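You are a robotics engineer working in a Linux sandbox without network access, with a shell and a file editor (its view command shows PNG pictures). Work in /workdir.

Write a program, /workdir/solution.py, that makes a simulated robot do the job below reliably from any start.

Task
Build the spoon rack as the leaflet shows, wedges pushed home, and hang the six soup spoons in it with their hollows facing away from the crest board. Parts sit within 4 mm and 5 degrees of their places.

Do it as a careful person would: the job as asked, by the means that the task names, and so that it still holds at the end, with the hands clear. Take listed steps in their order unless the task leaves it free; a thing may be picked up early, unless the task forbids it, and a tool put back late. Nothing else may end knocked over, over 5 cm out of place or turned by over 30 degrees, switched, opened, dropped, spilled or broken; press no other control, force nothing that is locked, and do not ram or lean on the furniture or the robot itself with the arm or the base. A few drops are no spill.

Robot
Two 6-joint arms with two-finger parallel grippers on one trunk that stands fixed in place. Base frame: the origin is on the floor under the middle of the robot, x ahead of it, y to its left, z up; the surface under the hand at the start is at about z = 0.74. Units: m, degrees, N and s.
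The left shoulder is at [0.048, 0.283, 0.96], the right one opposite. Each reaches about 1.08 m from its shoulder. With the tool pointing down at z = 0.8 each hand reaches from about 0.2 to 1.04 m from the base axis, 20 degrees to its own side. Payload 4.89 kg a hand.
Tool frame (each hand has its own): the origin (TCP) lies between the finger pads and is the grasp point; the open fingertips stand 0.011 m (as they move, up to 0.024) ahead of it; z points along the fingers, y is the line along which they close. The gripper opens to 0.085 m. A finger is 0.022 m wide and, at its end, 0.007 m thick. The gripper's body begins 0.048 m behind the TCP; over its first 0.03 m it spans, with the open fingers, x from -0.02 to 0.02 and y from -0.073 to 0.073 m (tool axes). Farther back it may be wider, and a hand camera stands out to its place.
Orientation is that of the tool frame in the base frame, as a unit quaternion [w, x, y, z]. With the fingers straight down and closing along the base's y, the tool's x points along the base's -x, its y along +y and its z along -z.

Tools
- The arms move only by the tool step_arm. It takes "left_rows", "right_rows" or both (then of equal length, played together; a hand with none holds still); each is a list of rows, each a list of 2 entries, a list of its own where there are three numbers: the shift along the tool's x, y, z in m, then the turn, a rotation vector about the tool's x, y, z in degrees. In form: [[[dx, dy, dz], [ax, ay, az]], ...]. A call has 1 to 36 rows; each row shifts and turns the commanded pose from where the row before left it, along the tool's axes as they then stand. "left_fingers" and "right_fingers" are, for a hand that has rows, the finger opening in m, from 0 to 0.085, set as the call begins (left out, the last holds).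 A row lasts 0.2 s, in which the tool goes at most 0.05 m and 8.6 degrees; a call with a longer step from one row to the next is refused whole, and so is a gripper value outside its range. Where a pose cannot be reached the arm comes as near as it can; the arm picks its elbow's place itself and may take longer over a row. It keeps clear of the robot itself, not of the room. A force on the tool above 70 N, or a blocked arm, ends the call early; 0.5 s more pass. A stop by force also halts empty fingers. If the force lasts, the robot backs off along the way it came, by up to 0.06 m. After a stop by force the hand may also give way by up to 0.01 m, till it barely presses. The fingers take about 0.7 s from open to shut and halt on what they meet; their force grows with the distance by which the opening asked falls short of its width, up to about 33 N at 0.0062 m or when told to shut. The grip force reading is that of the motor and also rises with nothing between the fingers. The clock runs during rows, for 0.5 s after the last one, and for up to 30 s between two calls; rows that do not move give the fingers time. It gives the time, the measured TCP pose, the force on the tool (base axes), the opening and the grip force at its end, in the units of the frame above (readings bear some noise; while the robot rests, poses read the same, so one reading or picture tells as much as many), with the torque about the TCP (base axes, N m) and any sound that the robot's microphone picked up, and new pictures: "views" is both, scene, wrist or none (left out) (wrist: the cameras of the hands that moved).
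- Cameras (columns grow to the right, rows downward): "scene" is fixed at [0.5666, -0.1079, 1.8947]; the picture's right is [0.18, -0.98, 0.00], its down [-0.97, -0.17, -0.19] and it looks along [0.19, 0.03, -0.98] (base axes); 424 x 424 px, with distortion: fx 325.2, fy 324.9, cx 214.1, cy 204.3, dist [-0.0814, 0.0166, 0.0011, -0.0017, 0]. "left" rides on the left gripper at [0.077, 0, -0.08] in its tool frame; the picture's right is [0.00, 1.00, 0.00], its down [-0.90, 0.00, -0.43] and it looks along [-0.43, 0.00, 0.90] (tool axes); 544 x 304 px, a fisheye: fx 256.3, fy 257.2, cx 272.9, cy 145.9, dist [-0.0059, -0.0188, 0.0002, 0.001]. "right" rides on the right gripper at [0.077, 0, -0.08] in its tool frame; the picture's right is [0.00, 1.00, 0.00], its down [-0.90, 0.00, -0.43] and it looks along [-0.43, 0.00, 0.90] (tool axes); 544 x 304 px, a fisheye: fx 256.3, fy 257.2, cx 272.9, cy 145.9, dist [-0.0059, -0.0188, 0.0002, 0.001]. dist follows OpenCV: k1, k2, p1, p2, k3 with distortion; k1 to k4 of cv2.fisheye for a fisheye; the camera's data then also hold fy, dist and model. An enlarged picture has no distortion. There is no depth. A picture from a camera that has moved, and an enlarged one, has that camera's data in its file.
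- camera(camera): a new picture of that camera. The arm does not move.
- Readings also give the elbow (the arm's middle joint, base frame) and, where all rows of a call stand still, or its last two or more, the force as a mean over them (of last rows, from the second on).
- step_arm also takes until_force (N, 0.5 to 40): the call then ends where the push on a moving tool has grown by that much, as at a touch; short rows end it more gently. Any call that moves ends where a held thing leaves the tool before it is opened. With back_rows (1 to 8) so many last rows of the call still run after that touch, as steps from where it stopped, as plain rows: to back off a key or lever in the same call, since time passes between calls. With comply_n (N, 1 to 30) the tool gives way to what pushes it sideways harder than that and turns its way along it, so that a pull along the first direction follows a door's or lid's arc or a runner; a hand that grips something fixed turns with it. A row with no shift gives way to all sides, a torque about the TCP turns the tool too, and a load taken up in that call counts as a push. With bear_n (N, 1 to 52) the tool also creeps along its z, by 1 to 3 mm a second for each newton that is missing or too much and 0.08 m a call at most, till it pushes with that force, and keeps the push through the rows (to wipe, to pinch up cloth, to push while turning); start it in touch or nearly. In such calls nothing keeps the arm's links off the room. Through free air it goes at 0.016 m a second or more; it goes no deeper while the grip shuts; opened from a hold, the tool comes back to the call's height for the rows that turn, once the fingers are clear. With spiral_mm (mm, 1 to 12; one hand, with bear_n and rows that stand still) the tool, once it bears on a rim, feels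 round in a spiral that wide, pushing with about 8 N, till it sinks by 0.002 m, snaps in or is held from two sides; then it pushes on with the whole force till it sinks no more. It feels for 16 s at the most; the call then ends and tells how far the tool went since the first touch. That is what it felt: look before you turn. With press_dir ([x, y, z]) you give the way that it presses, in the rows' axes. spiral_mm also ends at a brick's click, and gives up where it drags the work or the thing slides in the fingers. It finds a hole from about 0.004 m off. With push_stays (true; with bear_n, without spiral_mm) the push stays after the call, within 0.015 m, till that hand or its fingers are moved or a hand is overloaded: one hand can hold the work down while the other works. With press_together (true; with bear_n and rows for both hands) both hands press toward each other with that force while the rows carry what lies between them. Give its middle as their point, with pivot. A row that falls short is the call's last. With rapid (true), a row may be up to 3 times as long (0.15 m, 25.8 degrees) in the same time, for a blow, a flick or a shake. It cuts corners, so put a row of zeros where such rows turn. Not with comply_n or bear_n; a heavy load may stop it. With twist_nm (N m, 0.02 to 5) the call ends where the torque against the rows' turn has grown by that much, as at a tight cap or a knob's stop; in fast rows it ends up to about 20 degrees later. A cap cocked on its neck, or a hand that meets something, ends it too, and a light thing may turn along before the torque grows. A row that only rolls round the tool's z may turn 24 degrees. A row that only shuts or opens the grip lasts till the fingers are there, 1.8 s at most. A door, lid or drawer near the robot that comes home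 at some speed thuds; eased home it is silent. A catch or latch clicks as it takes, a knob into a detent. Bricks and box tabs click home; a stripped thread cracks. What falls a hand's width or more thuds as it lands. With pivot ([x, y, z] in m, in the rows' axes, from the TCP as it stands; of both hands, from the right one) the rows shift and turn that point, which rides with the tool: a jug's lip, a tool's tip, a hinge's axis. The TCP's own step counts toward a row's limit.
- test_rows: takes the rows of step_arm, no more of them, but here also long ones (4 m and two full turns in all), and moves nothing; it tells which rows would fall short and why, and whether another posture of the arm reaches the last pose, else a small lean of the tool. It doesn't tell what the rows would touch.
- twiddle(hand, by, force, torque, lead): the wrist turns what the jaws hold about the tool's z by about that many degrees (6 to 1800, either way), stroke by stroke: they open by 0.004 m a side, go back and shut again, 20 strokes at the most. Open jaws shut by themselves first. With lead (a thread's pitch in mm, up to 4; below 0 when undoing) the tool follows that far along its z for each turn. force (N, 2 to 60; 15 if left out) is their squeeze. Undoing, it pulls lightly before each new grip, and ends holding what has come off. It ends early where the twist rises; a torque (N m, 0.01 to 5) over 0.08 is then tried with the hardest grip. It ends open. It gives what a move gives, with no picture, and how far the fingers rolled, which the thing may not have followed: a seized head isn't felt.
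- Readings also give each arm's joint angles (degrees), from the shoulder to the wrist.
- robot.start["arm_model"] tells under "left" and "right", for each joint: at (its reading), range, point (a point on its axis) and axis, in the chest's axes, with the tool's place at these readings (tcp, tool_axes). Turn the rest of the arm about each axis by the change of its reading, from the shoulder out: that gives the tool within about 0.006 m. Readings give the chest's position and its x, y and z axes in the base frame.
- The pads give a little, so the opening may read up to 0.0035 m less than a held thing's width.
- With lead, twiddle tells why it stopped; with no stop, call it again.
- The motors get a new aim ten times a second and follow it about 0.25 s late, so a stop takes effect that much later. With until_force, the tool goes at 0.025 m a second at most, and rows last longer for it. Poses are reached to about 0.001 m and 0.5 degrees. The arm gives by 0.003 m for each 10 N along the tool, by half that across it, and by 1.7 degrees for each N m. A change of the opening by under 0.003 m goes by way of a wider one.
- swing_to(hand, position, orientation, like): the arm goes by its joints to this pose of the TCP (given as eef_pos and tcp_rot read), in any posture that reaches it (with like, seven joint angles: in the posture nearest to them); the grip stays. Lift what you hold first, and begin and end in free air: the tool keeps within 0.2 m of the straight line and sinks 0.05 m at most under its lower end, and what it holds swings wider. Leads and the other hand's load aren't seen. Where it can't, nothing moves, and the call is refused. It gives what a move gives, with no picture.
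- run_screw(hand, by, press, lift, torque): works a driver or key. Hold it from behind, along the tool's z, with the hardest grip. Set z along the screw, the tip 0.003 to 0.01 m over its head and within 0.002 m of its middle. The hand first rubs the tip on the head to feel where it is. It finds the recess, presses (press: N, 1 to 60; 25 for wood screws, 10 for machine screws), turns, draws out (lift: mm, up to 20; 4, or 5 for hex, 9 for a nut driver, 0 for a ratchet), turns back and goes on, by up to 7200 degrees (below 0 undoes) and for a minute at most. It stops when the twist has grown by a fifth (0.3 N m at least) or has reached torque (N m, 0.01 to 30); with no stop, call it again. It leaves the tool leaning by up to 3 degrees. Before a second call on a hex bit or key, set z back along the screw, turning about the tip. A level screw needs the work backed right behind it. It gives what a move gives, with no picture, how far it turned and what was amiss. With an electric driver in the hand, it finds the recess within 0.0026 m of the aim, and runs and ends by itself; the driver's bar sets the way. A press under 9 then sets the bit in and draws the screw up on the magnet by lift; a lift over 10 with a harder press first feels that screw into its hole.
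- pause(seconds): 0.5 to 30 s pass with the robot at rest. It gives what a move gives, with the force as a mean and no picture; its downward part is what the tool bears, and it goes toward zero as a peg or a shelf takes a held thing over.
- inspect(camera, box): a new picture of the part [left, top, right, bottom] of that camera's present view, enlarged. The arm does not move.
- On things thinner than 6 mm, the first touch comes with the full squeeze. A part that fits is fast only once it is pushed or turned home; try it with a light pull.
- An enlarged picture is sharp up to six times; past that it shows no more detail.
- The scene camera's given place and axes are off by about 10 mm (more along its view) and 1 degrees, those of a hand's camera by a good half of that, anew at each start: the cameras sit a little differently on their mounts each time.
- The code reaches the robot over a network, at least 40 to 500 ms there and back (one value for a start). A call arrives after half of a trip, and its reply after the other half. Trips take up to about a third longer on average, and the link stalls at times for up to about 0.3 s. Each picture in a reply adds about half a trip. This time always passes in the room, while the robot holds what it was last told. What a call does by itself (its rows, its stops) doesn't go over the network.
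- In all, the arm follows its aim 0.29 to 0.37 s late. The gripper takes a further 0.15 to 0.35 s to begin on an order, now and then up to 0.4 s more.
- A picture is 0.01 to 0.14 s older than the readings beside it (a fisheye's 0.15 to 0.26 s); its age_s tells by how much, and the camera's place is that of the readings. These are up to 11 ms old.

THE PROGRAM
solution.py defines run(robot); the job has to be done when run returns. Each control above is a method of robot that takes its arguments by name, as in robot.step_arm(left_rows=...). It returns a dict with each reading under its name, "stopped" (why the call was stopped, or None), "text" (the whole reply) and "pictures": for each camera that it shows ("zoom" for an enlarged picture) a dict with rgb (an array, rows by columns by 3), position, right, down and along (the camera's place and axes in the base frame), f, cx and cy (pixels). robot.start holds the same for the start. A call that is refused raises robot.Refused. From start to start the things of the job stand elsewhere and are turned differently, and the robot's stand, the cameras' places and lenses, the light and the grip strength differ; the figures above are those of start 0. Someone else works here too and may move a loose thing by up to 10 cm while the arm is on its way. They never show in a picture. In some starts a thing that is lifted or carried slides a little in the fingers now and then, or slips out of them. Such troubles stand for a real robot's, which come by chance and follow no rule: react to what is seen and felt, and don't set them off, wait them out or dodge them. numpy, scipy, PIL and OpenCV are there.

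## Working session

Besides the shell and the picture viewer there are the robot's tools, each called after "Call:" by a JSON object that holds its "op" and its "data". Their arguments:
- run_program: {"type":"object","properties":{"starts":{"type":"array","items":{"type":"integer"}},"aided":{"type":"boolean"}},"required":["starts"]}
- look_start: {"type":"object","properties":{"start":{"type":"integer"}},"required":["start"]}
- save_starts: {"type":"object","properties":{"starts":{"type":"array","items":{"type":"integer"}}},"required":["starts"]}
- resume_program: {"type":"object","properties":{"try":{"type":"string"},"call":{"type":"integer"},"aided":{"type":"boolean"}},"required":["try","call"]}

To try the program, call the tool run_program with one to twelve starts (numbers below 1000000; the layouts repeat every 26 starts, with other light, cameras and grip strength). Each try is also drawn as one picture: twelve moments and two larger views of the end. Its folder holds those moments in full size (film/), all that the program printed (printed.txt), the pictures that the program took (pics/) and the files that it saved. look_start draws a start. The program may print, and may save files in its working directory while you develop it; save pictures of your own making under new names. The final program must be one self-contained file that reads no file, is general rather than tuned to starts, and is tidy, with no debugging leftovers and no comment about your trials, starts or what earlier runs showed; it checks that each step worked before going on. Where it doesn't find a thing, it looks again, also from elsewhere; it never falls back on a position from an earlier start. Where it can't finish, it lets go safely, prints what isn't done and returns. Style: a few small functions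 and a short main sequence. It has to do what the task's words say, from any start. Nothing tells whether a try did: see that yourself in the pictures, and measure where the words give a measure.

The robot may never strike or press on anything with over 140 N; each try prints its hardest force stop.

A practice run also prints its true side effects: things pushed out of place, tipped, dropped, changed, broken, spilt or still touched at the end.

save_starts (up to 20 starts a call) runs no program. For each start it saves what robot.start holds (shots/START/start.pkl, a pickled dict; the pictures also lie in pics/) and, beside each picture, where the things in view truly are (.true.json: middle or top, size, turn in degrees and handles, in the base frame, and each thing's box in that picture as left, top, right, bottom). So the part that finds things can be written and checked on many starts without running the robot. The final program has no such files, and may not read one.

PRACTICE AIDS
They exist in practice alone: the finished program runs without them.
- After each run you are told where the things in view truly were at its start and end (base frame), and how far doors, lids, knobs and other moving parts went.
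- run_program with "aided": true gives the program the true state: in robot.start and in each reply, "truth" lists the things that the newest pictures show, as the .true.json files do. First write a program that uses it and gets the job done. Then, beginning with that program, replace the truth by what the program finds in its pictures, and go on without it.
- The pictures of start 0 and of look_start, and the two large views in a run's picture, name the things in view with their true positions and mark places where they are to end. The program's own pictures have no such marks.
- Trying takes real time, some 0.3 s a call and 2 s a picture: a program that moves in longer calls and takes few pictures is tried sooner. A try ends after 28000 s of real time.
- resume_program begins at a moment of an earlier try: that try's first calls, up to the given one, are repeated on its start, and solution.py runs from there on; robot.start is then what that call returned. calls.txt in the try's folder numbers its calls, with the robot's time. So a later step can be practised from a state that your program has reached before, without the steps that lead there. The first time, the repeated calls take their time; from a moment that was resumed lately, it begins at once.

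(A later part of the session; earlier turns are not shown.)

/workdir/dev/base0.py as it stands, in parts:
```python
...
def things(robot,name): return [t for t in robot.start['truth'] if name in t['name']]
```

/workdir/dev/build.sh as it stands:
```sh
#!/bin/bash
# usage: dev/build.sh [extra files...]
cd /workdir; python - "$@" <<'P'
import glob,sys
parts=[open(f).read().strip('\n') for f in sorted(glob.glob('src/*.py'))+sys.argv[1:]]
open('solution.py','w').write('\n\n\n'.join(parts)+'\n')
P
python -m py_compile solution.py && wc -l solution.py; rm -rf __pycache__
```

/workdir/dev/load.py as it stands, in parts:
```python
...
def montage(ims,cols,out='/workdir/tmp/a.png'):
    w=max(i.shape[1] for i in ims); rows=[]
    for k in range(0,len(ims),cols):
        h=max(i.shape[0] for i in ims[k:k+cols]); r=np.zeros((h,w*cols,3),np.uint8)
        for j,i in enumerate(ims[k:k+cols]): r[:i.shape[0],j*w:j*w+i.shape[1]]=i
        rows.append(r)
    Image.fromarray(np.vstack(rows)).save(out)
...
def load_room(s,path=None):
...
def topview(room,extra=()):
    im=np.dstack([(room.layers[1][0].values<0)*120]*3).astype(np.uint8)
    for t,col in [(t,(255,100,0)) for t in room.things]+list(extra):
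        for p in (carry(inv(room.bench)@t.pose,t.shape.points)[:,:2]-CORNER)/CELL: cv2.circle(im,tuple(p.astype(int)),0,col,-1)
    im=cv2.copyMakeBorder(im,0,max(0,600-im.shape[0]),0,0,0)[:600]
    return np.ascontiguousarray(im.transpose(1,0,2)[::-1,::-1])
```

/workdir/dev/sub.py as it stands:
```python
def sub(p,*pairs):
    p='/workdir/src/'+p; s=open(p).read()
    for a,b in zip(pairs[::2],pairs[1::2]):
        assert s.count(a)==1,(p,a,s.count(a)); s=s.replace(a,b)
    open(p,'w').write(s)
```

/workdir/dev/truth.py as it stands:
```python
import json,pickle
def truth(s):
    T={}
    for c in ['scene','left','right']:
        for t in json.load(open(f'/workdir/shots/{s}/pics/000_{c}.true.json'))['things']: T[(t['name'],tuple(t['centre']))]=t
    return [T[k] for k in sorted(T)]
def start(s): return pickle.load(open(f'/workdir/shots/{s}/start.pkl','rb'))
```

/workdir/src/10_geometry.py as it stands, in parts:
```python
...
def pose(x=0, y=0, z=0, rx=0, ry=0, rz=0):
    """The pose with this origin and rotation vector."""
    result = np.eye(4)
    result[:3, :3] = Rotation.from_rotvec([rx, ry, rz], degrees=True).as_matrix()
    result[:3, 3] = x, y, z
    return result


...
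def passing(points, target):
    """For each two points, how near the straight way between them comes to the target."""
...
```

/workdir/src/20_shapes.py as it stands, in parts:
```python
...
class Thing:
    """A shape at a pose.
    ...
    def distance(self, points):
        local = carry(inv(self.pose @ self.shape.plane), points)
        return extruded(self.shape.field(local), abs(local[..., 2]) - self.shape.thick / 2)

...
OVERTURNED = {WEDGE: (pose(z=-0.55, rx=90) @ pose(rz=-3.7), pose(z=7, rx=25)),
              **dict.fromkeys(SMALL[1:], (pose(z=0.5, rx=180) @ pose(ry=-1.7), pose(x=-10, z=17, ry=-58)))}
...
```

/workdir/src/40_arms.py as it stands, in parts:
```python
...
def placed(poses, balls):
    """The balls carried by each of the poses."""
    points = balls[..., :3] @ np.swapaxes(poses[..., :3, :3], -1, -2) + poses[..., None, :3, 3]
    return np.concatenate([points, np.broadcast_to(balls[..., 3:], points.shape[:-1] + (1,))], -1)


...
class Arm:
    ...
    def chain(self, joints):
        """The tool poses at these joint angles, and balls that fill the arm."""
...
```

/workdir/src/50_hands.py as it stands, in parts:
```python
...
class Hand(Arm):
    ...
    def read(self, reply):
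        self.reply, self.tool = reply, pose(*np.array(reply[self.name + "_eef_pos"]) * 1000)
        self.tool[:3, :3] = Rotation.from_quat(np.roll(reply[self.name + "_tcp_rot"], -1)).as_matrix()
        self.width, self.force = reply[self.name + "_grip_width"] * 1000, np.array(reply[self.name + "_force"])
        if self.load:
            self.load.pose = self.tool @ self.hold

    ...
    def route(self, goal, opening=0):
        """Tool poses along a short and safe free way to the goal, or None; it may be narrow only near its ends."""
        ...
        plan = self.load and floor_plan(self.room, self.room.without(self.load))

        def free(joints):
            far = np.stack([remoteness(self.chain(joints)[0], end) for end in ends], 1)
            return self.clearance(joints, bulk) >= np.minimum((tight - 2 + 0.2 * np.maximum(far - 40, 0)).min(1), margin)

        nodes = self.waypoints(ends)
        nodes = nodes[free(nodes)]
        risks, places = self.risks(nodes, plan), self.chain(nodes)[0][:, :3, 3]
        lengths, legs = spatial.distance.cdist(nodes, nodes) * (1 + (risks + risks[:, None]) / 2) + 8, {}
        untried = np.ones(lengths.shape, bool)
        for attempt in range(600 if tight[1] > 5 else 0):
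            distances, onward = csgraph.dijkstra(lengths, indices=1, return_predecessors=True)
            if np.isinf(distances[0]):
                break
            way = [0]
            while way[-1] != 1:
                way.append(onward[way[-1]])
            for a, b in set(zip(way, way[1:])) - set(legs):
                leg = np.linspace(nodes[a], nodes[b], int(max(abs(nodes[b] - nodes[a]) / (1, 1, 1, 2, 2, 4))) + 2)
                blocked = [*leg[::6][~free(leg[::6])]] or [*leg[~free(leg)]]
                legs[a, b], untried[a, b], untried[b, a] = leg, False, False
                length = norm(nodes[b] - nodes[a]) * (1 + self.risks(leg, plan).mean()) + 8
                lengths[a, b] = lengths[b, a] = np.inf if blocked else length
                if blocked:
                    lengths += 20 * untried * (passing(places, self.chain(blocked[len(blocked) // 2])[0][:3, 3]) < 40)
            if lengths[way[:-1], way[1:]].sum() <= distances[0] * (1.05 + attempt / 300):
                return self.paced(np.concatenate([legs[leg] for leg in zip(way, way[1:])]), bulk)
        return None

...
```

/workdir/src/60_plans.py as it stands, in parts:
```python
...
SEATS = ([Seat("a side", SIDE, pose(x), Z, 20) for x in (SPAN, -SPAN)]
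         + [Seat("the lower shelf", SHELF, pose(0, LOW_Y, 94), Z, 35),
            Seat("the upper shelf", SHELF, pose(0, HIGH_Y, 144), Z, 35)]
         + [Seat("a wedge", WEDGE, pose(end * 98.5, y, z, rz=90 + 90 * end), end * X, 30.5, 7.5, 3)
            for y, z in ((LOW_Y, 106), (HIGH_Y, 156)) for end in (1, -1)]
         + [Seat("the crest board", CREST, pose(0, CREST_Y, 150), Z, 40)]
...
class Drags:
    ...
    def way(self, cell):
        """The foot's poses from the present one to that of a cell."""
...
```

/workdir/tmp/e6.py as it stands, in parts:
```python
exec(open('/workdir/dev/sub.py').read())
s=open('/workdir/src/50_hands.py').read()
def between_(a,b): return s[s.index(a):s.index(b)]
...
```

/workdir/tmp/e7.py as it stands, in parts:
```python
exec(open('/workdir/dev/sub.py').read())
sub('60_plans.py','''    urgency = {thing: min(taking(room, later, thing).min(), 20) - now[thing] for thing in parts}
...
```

```bash
cd /workdir
cat tmp/d1.py; cat dev/load.py; cat dev/fake.py; dev/build.sh dev/debug.py
```

```text
# dry run of the whole plan with perfect perception on a kinematic fake robot
exec(open('/workdir/dev/load.py').read())
class Fit:
    def __init__(s,*a,**k): s.support=s.merit=1; s.seen=100; s.motion=np.eye(4); s.state=np.zeros(6)
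    def place(s,x): pass
def best_fit(room,things,views,starts,spread,borne=False,pivot=None):
    things[0].pose=starts[0]
    return Fit()
def review(room,offset=0): pass
Hand.view=lambda self,p: type('V',(),dict(eye=carry(self.tool,MOUNT[:3,3]),tool=self.tool))
_grasp=grasp
def grasp(room,move,views):
    g=move.hand.grip; move.hand.grip=lambda o: g(o or move.grip.width)
    print('   %s %s %s %.1f %s'%(move.thing.shape.name[:7],move.hand.name[0],gname(move.grip),move.cost,'seat' if move.seat else 'to %s'%numbers(move.target)[[0,1,5]].round()),flush=True) if VERB else OUT.append('%s%s%.0f%s'%(move.thing.shape.name[:2],move.hand.name[0].upper(),move.cost,'' if move.seat else '>'))
    _grasp(room,move,views); del move.hand.grip
_fill=fill
def fill(room,seat):
    try: _fill(room,seat)
    except Trouble as e:
        OUT.append('[%s]'%e)
        for h in room.hands: h.load=None
        if any(t.seat is seat for t in room.rack): return
        for t in room.things:
            if t.shape is seat.shape and not t.seat: t.pose=room.rack[0].pose@seat.pose; t.seat=seat; room.rack.append(t); break
def persist(room,step,*a):
    try: step(room,*a)
    except Trouble as e: OUT.append('[%s]'%e)
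VERB=sys.argv[1]=='v'
_route=Hand.route
def route(self,goal,opening=0):
    t=time.time(); P=_route(self,goal,opening)
    if self.load and P and VERB:
        L=np.array([placed(inv(self.room.bench)@p@self.hold,self.load.shape.balls)[:,:3] for p in P]); k=np.linspace(0,len(P)-1,12).astype(int)
        print('       %.1fs n%d low'%(time.time()-t,len(P)),L[k,:,2].min(1).astype(int),'x',L[k,:,0].mean(1).astype(int))
    return P
Hand.route=route
def build(room,seats):
    for seat in empty_seats(room,seats): fill(room,seat)

for s in map(int,sys.argv[2:]):
    room=load_room(s); OUT=[]; t0=time.time(); orient=survey=lambda *a: None; Room0=Room; Room=lambda r: room
    run(room.hands[0].robot); Room=Room0; print(s,'sim%.0f cpu%.0f'%(room.hands[0].robot.state['time_s'],time.time()-t0),' '.join(OUT),flush=True)
import glob,sys
sys.path.insert(0,'/workdir/dev')
for _f in sorted(glob.glob('/workdir/src/*.py')): exec(compile(open(_f).read(),_f,'exec'))
from truth import *
from PIL import Image
import time
np.set_printoptions(precision=2,suppress=True,linewidth=170)
SH={'rack foot':FOOT,'rack side':SIDE,'rack shelf':SHELF,'wedge':WEDGE,'crest board':CREST,'short cherry soup spoon':SHORT_SPOON,'long ash soup spoon':LONG_SPOON}
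def true_things(T):
    out=[]
    for t in T:
        s=SH[t['name']]; c=np.array(t['centre'])*1000
        a=t['yaw']+(180 if s in(WEDGE,LONG_SPOON,SHORT_SPOON) else 0)
        th=Thing(s,pose(*c,rz=a)@pose(*-s.centre)); th.tilt=t['tilt']; out.append(th)
    return out
def draw(view,things,others=(),scale=1,colour=(255,0,255)):
    im=cv2.resize(view.picture['rgb'],None,fx=scale,fy=scale,interpolation=cv2.INTER_CUBIC)
    for t in things:
        e=Edges(view,[t],[o for o in list(things)+list(others) if o is not t],2)
        for p in e.pixels: cv2.circle(im,tuple(np.rint(((p+.5)*scale-.5)*16).astype(int)),10,colour,-1,cv2.LINE_AA,4)
    return im
def montage(ims,cols,out='/workdir/tmp/a.png'):
    w=max(i.shape[1] for i in ims); rows=[]
    for k in range(0,len(ims),cols):
        h=max(i.shape[0] for i in ims[k:k+cols]); r=np.zeros((h,w*cols,3),np.uint8)
        for j,i in enumerate(ims[k:k+cols]): r[:i.shape[0],j*w:j*w+i.shape[1]]=i
        rows.append(r)
    Image.fromarray(np.vstack(rows)).save(out)
import pickle
NAMES={s.name:s for s in (FOOT,SIDE,SHELF,WEDGE,CREST,LONG_SPOON,SHORT_SPOON,STAND)}
NAMES.update({s.name+"%d"%s.high[1]:s for s in UNDERLAYS})
class _L: pass
def records(run):
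    f=open(glob.glob(f'/workdir/runs/{run}/log.pkl')[0],'rb'); R=[]
    while True:
        try: R.append(pickle.load(f))
        except Exception: break
    if 'views' in R[0]: return R[0]['views']
    V=[r for r in R if 'picture' in r]
    for r in R:
        if 'index' in r: V[r['index']].setdefault('fitted',[]).extend(r['fitted'])
    return V
class logged:
    def __init__(self,run): self.R=records(run); self.C={}
    def __len__(self): return len(self.R)
    def __getitem__(self,i):
        if isinstance(i,slice): return [self[k] for k in range(len(self.R))[i]]
        if i not in self.C:
            v=self.R[i]; l=_L(); l.bench=v['bench']; l.error=v['error']; p=dict(v['picture'])
            if p['rgb'].ndim<3: p['rgb']=cv2.imdecode(p['rgb'],1)
            w=View(p,l,v['tcp'],gripper_balls(v['width'])[:-4]) if v['hand']!='scene' else View(p,l)
            w.things=[Thing(NAMES[n],p) for n,p in v['poses'] if n in NAMES]; w.truth=v['truth']; w.hand=v['hand']; w.fitted=[Thing(NAMES[n],p) for n,p in v.get('fitted',[])]; w.load=v.get('load'); w.index=i; w.frame=v.get('frame'); self.C[i]=w
        return self.C[i]
def survey_log(run, calibrated=True):
    D=pickle.load(open(glob.glob(f'/workdir/runs/{run}/log.pkl')[0],'rb')); lenses={}; V=[]
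    for v in D['views']:
        if v['hand'] not in lenses:
            l=lenses[v['hand']]=_L(); l.bench=v['bench']; l.true=[w['error'] for w in D['views'] if w['hand']==v['hand']][-1]
            l.error=l.true.copy() if calibrated else np.zeros(7)
        w=View(v['picture'],lenses[v['hand']],v['tcp'],gripper_balls(v['width'])[:-4]); w.hand=v['hand']; w.truth=v['truth']; w.index=len(V)
        w.things=[Thing(NAMES[n],p) for n,p in v['poses'] if n in NAMES]; V.append(w)
    room=Room.__new__(Room); room.things=[]; room.layers=[]; room.hands=[]; room.bench=D['bench']
    return room,V
S12=[0,1,2,3,5,6,7,8,13,15,16,22]
exec(open('/workdir/dev/fake.py').read())
NAMES[LEAFLET.name]=LEAFLET
def load_room(s,path=None):
    D=pickle.load(open(path or f'/workdir/tmp/room{s}.pkl','rb')); room=Room(Fake(s)); room.bench,room.length,room.wall=D['bench'],D['length'],-30
    room.layers=[blanket(265)]
    for hand in room.hands: hand.withdraw(); hand.lens.calibrated=not(s in(1,16) and hand.name=='right')
    room.wall=30; room.things=[Thing(NAMES[n],p) for n,p in D['things']]
    room.rack=[t for t in room.things if t.shape is FOOT]; room.stock=[t for t in room.things if t.shape in (STAND,SIDE,CREST)]
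    room.layers=[blanket(130,room.length),(Field(D['clutter'],CORNER,CELL),11)]
    for t,k in zip(room.things,D.get('seats',[])):
        if k is not None: t.seat=SEATS[k]; room.rack.append(t)
    return room
def blame(room,hand,tool,opening,skip):
    j=hand.joints(tool); sl=hand.slack(j)
    if sl<2: return -100+sl,'reach j%d'%np.argmin(np.minimum(j-LIMITS[:,0],LIMITS[:,1]-j))+'=%.0f'%j[np.argmin(np.minimum(j-LIMITS[:,0],LIMITS[:,1]-j))]
    b=np.r_[hand.chain(j)[1],placed(tool,gripper_balls(opening))]; loc=carry(inv(room.bench),b[:,:3]); c={'bench':loc[:,2],'wall':loc[:,1]+room.wall}
    for k,(f,h) in enumerate(room.layers): c['layer%d'%k]=extruded(f(loc),loc[:,2]-h)
    for k,t in enumerate(room.things):
        if t not in skip: c[t.shape.name+str(k)]=t.distance(b[:,:3])
    for o in room.hands:
        if o is not hand:
            idle=o.idle; c['other arm']=(spatial.distance.cdist(b[:,:3],idle[:,:3])-idle[:,3]).min(1)-15
    n=min(c,key=lambda n:(c[n]-b[:,3]).min()); g=c[n]-b[:,3]; i=g.argmin()
    return g[i],'%s ball%d(r%.0f) sl%.0f'%(n,i,b[i,3],sl)
def why(room,shape,place,lift,skip,top=3):
    out=[]; G=GRIPS[shape]
    for hand in room.hands:
        for g in G.each:
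            t=place@g.pose; r=[blame(room,hand,x,g.opening,skip) for x in (t,t@pose(z=-BACK),shifted(t,lift))]
            k=int(np.argmin([r[0][0],r[1][0]-6,r[2][0]-6])); out.append((r[k][0]-6*(k>0),'%s %s k%d %s'%(hand.name[0],gname(g),k,r[k][1])))
    return ' | '.join('%.0f %s'%o for o in sorted(out,reverse=True)[:top])
def gname(g): return 'w%.0f at%s lean%.0f tw%.0f b%d'%(g.width,(g.hold[:3,3]+g.hold[:3,2]*fingertip(g.width)).round().astype(int),tilt(g.hold@pose(rx=180)),abs(numbers(g.pose@inv(g.hold))[5]),g.bank)
def topview(room,extra=()):
    im=np.dstack([(room.layers[1][0].values<0)*120]*3).astype(np.uint8)
    for t,col in [(t,(255,100,0)) for t in room.things]+list(extra):
        for p in (carry(inv(room.bench)@t.pose,t.shape.points)[:,:2]-CORNER)/CELL: cv2.circle(im,tuple(p.astype(int)),0,col,-1)
    im=cv2.copyMakeBorder(im,0,max(0,600-im.shape[0]),0,0,0)[:600]
    return np.ascontiguousarray(im.transpose(1,0,2)[::-1,::-1])
# kinematic fake robot for offline tests of the planning: no physics, pictures are those of the start
class Fake:
    class Refused(Exception): pass
    def __init__(self, s):
        self.start = start(s); self.start["truth"] = truth(s); self.state = dict(self.start); self.rows = 0; self.calls = 0
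    def step_arm(self, **kw):
        self.calls += 1
        for n in ("left", "right"):
            if n + "_rows" in kw:
                T = pose(*np.array(self.state[n + "_eef_pos"]) * 1000); T[:3, :3] = Rotation.from_quat(np.roll(self.state[n + "_tcp_rot"], -1)).as_matrix()
                assert len(kw[n + "_rows"]) <= 36
                for d, a in kw[n + "_rows"]:
                    assert norm(d) <= .05 and norm(a) <= 8.6, (d, a)
                    T = T @ pose(*np.array(d) * 1000, *a); self.rows += 1
                self.state[n + "_eef_pos"] = (T[:3, 3] / 1000).tolist(); self.state[n + "_tcp_rot"] = np.roll(Rotation.from_matrix(T[:3, :3]).as_quat(), 1).tolist()
                if n + "_fingers" in kw: self.state[n + "_grip_width"] = kw[n + "_fingers"]
                c = T @ MOUNT; p = dict(self.start["pictures"][n]); p.update(position=(c[:3, 3] / 1000).tolist(), right=c[:3, 0], down=c[:3, 1], along=c[:3, 2])
                self.state["pictures"] = {n: p}
        self.state["time_s"] = self.rows * .2 + self.calls * .8; self.state["stopped"] = None; self.state["text"] = ""
        return dict(self.state)
1922 solution.py
```

```bash
cd /workdir; export OMP_NUM_THREADS=1 OPENBLAS_NUM_THREADS=1; (timeout 560 python tmp/d1.py q 1 7 13 > tmp/o1.txt 2>&1 &); timeout 560 python tmp/d1.py q 15 16 22 > tmp/o2.txt 2>&1; sleep 5; cat tmp/o1.txt tmp/o2.txt
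```

```text
the rack is built and the spoons hang in it
1 sim745 cpu93 siL0 siL0 shL0 shL0 weL1 weL1 weL0 weL3 crL0 loL0 loL0 loL3> [no free way for the left arm] shL0 shL0 shL4> shL1
the rack is built and the spoons hang in it
7 sim1084 cpu125 shR28> weL6> foR0> siR1 siL0 shR0 shR0 weR2 weL1 weL4> weR0 weL9> weL0 crL3 loR0 loR0 loR5> loL0 shL0 shR3> shL0 shR5> shL1
not in the rack: a wedge
15 sim1019 cpu137 shR34> foL0> siL0 siL0 shL0 shL2 weL5> weR1 weL1 weL3> weR0 [a wedge was not found] [a wedge was not found] crL1 loR0 loR0 loR6> loL0 shR4> shL0 shL0 shR9> shL1
the rack is built and the spoons hang in it
16 sim843 cpu84 siL0 siL0 shL0 shL0 weL1 weL2 weL3> weL0 weL5> weL0 crL0 loL0 loL0 loL0 shL0 shL1 shL4> shL1
the rack is built and the spoons hang in it
22 sim876 cpu102 shR27> foR3> foL0> siL1 siL0 shR0 shR0 weR2 weL1 weR0 weL0 crL1 loR0 loR0 loR2 shR0 shR0 shR1
```

```bash
cd /workdir; export OMP_NUM_THREADS=1 OPENBLAS_NUM_THREADS=1; sleep 20; cat tmp/o1.txt | tail -3; cat tmp/d4.py
```

```text
1 sim745 cpu93 siL0 siL0 shL0 shL0 weL1 weL1 weL0 weL3 crL0 loL0 loL0 loL3> [no free way for the left arm] shL0 shL0 shL4> shL1
the rack is built and the spoons hang in it
7 sim1084 cpu125 shR28> weL6> foR0> siR1 siL0 shR0 shR0 weR2 weL1 weL4> weR0 weL9> weL0 crL3 loR0 loR0 loR5> loL0 shL0 shR3> shL0 shR5> shL1
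src=open('/workdir/tmp/d1.py').read()
src=src.replace("    return P\nHand.route","""    if self.load and not P:
        ends=np.array([self.aim,goal]); b=self.bulk(); print('FAIL %.1fs'%(time.time()-t),self.clearance(self.joints(ends),b),self.joints(ends),[blame(self.room,self,e,self.width,[self.load]) for e in ends])
        pickle.dump((ends,self.hold,self.width,self.name,self.room.things.index(self.load),[t.pose for t in self.room.things],[t.seat and SEATS.index(t.seat) for t in self.room.things]),open('/workdir/tmp/fail%d.pkl'%len(FAILS),'wb')); FAILS.append(1)
    return P
FAILS=[]
Hand.route""")
exec(src)
```

```bash
cd /workdir; export OMP_NUM_THREADS=1 OPENBLAS_NUM_THREADS=1; ps aux | grep d1.py | head -3; timeout 300 python tmp/d4.py q 1; cat tmp/o1.txt | tail -2
```

```text
agent     1943  0.0  0.0   7696  3176 ?        S    04:25   0:00 timeout 560 python tmp/d1.py q 1 7 13
agent     1986  0.0  0.0   4320  2656 ?        S    04:31   0:00 grep d1.py
FAIL 9.7s [34. 34.] [[   5.03   53.03   61.24  114.27   90.    -59.19]
 [ -52.56   33.83  100.22  134.05   90.   -117.08]] [(np.float64(42.2182739252076), "rest's rails17 ball23(r0) sl53"), (np.float64(35.0), 'bench ball21(r0) sl55')]
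the rack is built and the spoons hang in it
1 sim745 cpu99 siL0 siL0 shL0 shL0 weL1 weL1 weL0 weL3 crL0 loL0 loL0 loL3> [no free way for the left arm] shL0 shL0 shL4> shL1
the rack is built and the spoons hang in it
13 sim907 cpu150 weR6> siR0 siR0 shR0 shR0 weR1 weR4 weR3> weR0 weR3> weR0 crR0 loR0 loR0 loR6> loR0 shR0 shR2> shR0 shR4> shR1
```

```bash
cd /workdir; export OMP_NUM_THREADS=1 OPENBLAS_NUM_THREADS=1; cat > tmp/f1.py <<'E'
exec(open('/workdir/dev/load.py').read())
room=load_room(1)
ends,hold,width,name,li,poses,seats=pickle.load(open('/workdir/tmp/fail0.pkl','rb'))
for t,p,s in zip(room.things,poses,seats): t.pose=p; t.seat=SEATS[s] if s else None
hand=[h for h in room.hands if h.name==name][0]; hand.load=room.things[li]; hand.hold=hold; hand.width=width; hand.aim=hand.tool=ends[0]
print(ends[:,:3,3], room.rack[0].pose[:3,3])
t=time.time(); P=hand.route(ends[1]); print(P is not None,time.time()-t)
if P:
    L=np.array([placed(inv(room.bench)@p@hold,hand.load.shape.balls)[:,:3] for p in P]); k=np.linspace(0,len(P)-1,12).astype(int)
    print(len(P),L[k,:,2].min(1).astype(int),'x',L[k,:,0].mean(1).astype(int))
r=hand.risks; hand.risks=lambda j,p: np.zeros(len(j))
t=time.time(); P=hand.route(ends[1]); print(P is not None,time.time()-t)
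if P:
    L=np.array([placed(inv(room.bench)@p@hold,hand.load.shape.balls)[:,:3] for p in P]); k=np.linspace(0,len(P)-1,12).astype(int)
    print(len(P),L[k,:,2].min(1).astype(int),'x',L[k,:,0].mean(1).astype(int))
montage([topview(room,[(Thing(hand.load.shape,ends[1]@hold),(0,255,0))])],1)
E
python tmp/f1.py
```

```text
[[842.09 216.61 812.51]
 [542.33 829.51 798.5 ]] [621.83 590.95 762.  ]
False 11.267017126083374
True 3.233961582183838
31 [ 63 106 184 267 324 312 242 196 169 131  87  34] x [188 245 335 409 449 485 492 486 478 462 435 387]
```

View /workdir/tmp/a.png

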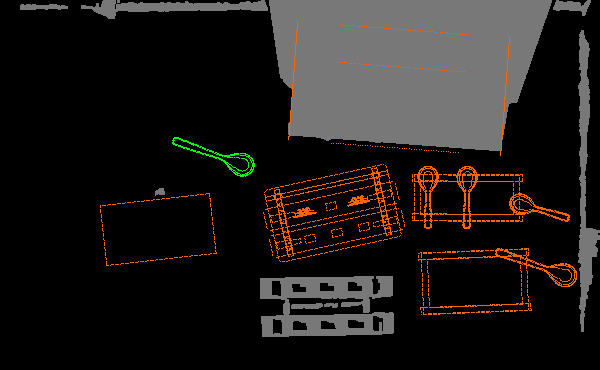

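```bash
cd /workdir; export OMP_NUM_THREADS=1 OPENBLAS_NUM_THREADS=1; cat > tmp/e.py <<'E'
exec(open('/workdir/dev/sub.py').read())
sub('50_hands.py',
'''        risks, places = self.risks(nodes, plan), self.chain(nodes)[0][:, :3, 3]
        lengths, legs = spatial.distance.cdist(nodes, nodes) * (1 + (risks + risks[:, None]) / 2) + 8, {}
        untried = np.ones(lengths.shape, bool)
        for attempt in range(600 if tight[1] > 5 else 0):
            distances, onward = csgraph.dijkstra(lengths, indices=1, return_predecessors=True)
''','''        risks, places = self.risks(nodes, plan) / 2, self.chain(nodes)[0][:, :3, 3]
        lengths, risks, legs = spatial.distance.cdist(nodes, nodes), risks + risks[:, None], {}
        tolls, untried = np.full(lengths.shape, 8.0), np.ones(lengths.shape, bool)
        for attempt in range(600 if tight[1] > 5 else 0):
            caution = 0.5 ** (attempt / 60) ** 2
            distances, onward = csgraph.dijkstra(lengths * (1 + caution * risks) + tolls, True, 1, True)
''',
'''                legs[a, b], untried[a, b], untried[b, a] = leg, False, False
                length = norm(nodes[b] - nodes[a]) * (1 + self.risks(leg, plan).mean()) + 8
                lengths[a, b] = lengths[b, a] = np.inf if blocked else length
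                if blocked:
                    lengths += 20 * untried * (passing(places, self.chain(blocked[len(blocked) // 2])[0][:3, 3]) < 40)
            if lengths[way[:-1], way[1:]].sum() <= distances[0] * (1.05 + attempt / 300):
''','''                legs[a, b], both = leg, ([a, b], [b, a])
                untried[both], risks[both], tolls[both] = False, self.risks(leg, plan).mean(), np.inf if blocked else 8
                if blocked:
                    tolls += 20 * untried * (passing(places, self.chain(blocked[len(blocked) // 2])[0][:3, 3]) < 40)
            if (lengths * (1 + caution * risks) + tolls)[way[:-1], way[1:]].sum() <= distances[0] * (1.05 + attempt / 300):
''')
E
python tmp/e.py; python tmp/f1.py;  timeout 400 python tmp/d1.py v 0 | cut -c1-200
```

```text
[[842.09 216.61 812.51]
 [542.33 829.51 798.5 ]] [621.83 590.95 762.  ]
True 5.46866774559021
31 [ 63 106 184 267 324 312 242 196 169 131  87  34] x [188 245 335 409 449 485 492 486 478 462 435 387]
True 3.7678163051605225
31 [ 63 106 184 267 324 312 242 196 169 131  87  34] x [188 245 335 409 449 485 492 486 478 462 435 387]
   foot r w20 at[115   1  -3] lean16 tw0 b0 0.1 to [876.  47. -84.]
   side l w10 at[  0   2 112] lean20 tw0 b0 0.2 seat
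       0.3s n18 low [41 42 43 43 45 45 46 47 48 48 49 49] x [269 272 277 280 285 287 288 288 285 282 274 263]
   side l w10 at[  0  14 119] lean0 tw0 b0 0.0 seat
       0.1s n13 low [41 42 42 43 43 44 45 45 46 47 48 50] x [272 271 270 268 266 264 262 260 257 254 251 242]
   shelf l w44 at[ 0  0 -3] lean10 tw0 b0 0.0 seat
       0.2s n12 low [ 63  82 101 126 160 177 176 175 174 174 173 172] x [122 123 124 123 121 133 152 168 180 189 196 202]
   shelf l w44 at[-2  0 -1] lean20 tw0 b0 0.2 seat
       0.6s n19 low [ 34  34  62  80 118 154 171 208 218 220 221 222] x [ 70  86  92  95  99  99 125 184 218 229 247 256]
   wedge l w13 at[-20   0  -4] lean0 tw0 b0 2.9 to [708. 348.  13.]
       0.1s n5 low [34 34 34 34 34 34 34 34 34 34 34 34] x [71 71 71 81 81 81 78 78 78 75 75 72]
   wedge r w13 at[-12   0   4] lean50 tw0 b0 0.8 seat
       1.1s n35 low [ 33  40  27  39 105 143 184 193 187 183 174 134] x [ 77  80  84  80 106 134 159 186 198 203 205 219]
   wedge l w13 at[-17   0   2] lean30 tw0 b0 2.1 seat
       0.3s n14 low [ 34  36  39  44  53  71  98 107 113 118 123 134] x [ 95 108 121 134 147 158 172 176 178 180 182 185]
   wedge l w13 at[-20   0  -4] lean0 tw0 b0 2.9 to [696. 253.  -5.]
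       0.1s n16 low [34 35 36 37 38 39 40 41 41 43 39 34] x [144 142 141 137 135 132 127 124 121 113  95  60]
   wedge r w13 at[-15   0   3] lean40 tw0 b0 0.5 seat
       1.4s n32 low [ 44  39  29  44  73  89 101 130 180 217 208 184] x [ 78  98 108 104 105 121 127 131 133 224 264 273]
   wedge l w10 at[12  0 -5] lean0 tw0 b0 3.2 to [723. 309. 160.]
       0.1s n5 low [34 34 34 34 34 34 34 34 34 34 34 33] x [137 137 137 127 127 127 115 115 115 103 103  90]
   wedge l w13 at[-20   0  -2] lean10 tw0 b0 0.0 seat
       0.7s n23 low [ 32  30  29  28  29  30  43  81 147 204 192 183] x [ 92  96 102 109 117 126 150 175 187 191 223 239]
   crest b l w8 at[-32   0  39] lean40 tw0 b0 1.0 seat
       0.3s n44 low [ 41  43  34  25  20  20  27  54  95 233 281 240] x [268 260 291 327 354 379 397 396 390 394 352 297]
   long as r w25 at[46  0 -5] lean0 tw0 b0 0.0 seat
       0.5s n24 low [ 40  40  42  53  62  73 145 229 299 257 230 200] x [120 122 141 161 164 174 210 236 251 260 262 261]
   long as r w25 at[46  0 -5] lean0 tw0 b0 0.0 seat
       0.9s n23 low [ 43  40  40  46  69 119 145 169 195 227 236 200] x [114 116 115 107 100 104 159 199 228 247 250 249]
   long as r w25 at[46  0 -3] lean10 tw0 b0 0.1 seat
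       0.5s n27 low [ 35  36  39  47  39  45  92 136 168 205 208 200] x [109 125 141 153 160 156 181 200 205 207 207 255]
   short c r w25 at[33  0 -3] lean10 tw0 b0 0.3 seat
       0.6s n28 low [ 48  52  61  45  41  42  53 139 203 222 188 150] x [335 362 381 405 405 367 339 291 241 205 210 207]
   short c r w25 at[33  0 -3] lean10 tw0 b0 3.7 to [ 767.  233. -176.]
       1.1s n27 low [44 46 56 66 74 80 47 52 57 53 45 33] x [263 233 203 163 130  91  94  93  84  85  87 101]
   short c l w25 at[33  0 -3] lean10 tw0 b0 0.0 seat
       0.5s n19 low [ 29  29  44  33  26  38  44  57 105 128 156 150] x [103 102  85 105 125 117 110  91 121 133 160 195]
   short c r w17 at[65  0  2] lean40 tw25 b0 6.6 to [700. 234.  39.]
       2.7s n32 low [ 47  87 160 233 308 382 432 445 329 212 105  34] x [293 309 322 316 292 249 212 170 167 148 117  90]
   short c l w25 at[33  0 -3] lean10 tw0 b0 0.6 seat
       0.4s n30 low [ 30  28  41  48  45  37  34  40  57  94 148 150] x [ 92  93  83  94 114 123 122 115  96 121 148 201]
the rack is built and the spoons hang in it
0 sim959 cpu133 
```

```bash
cd /workdir; sed -i 's/caution = 0.5 \*\* (attempt \/ 60) \*\* 2/caution = 0.5 ** (attempt \/ 140) ** 2/' src/50_hands.py; dev/build.sh dev/debug.py; export OMP_NUM_THREADS=1; python - <<'E'
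import time,resource,os
os.chdir('/tmp'); t=time.time(); g={}
exec(compile(open('/workdir/solution.py').read(),'solution.py','exec'),g)
print(time.time()-t, resource.getrusage(resource.RUSAGE_SELF).ru_maxrss/1e3, {s.name:len(G.each) for s,G in g['GRIPS'].items()})
E
du -sh runs; df -h /workdir | tail -1
```

```text
1922 solution.py
5.621367692947388 162.58 {'foot': 8, 'side': 48, 'shelf': 690, 'crest board': 358, 'wedge': 922, 'long ash spoon': 2557, 'short cherry spoon': 1795}
1.7G	runs
/dev/vda        252G  3.2G   79G   4% /
```

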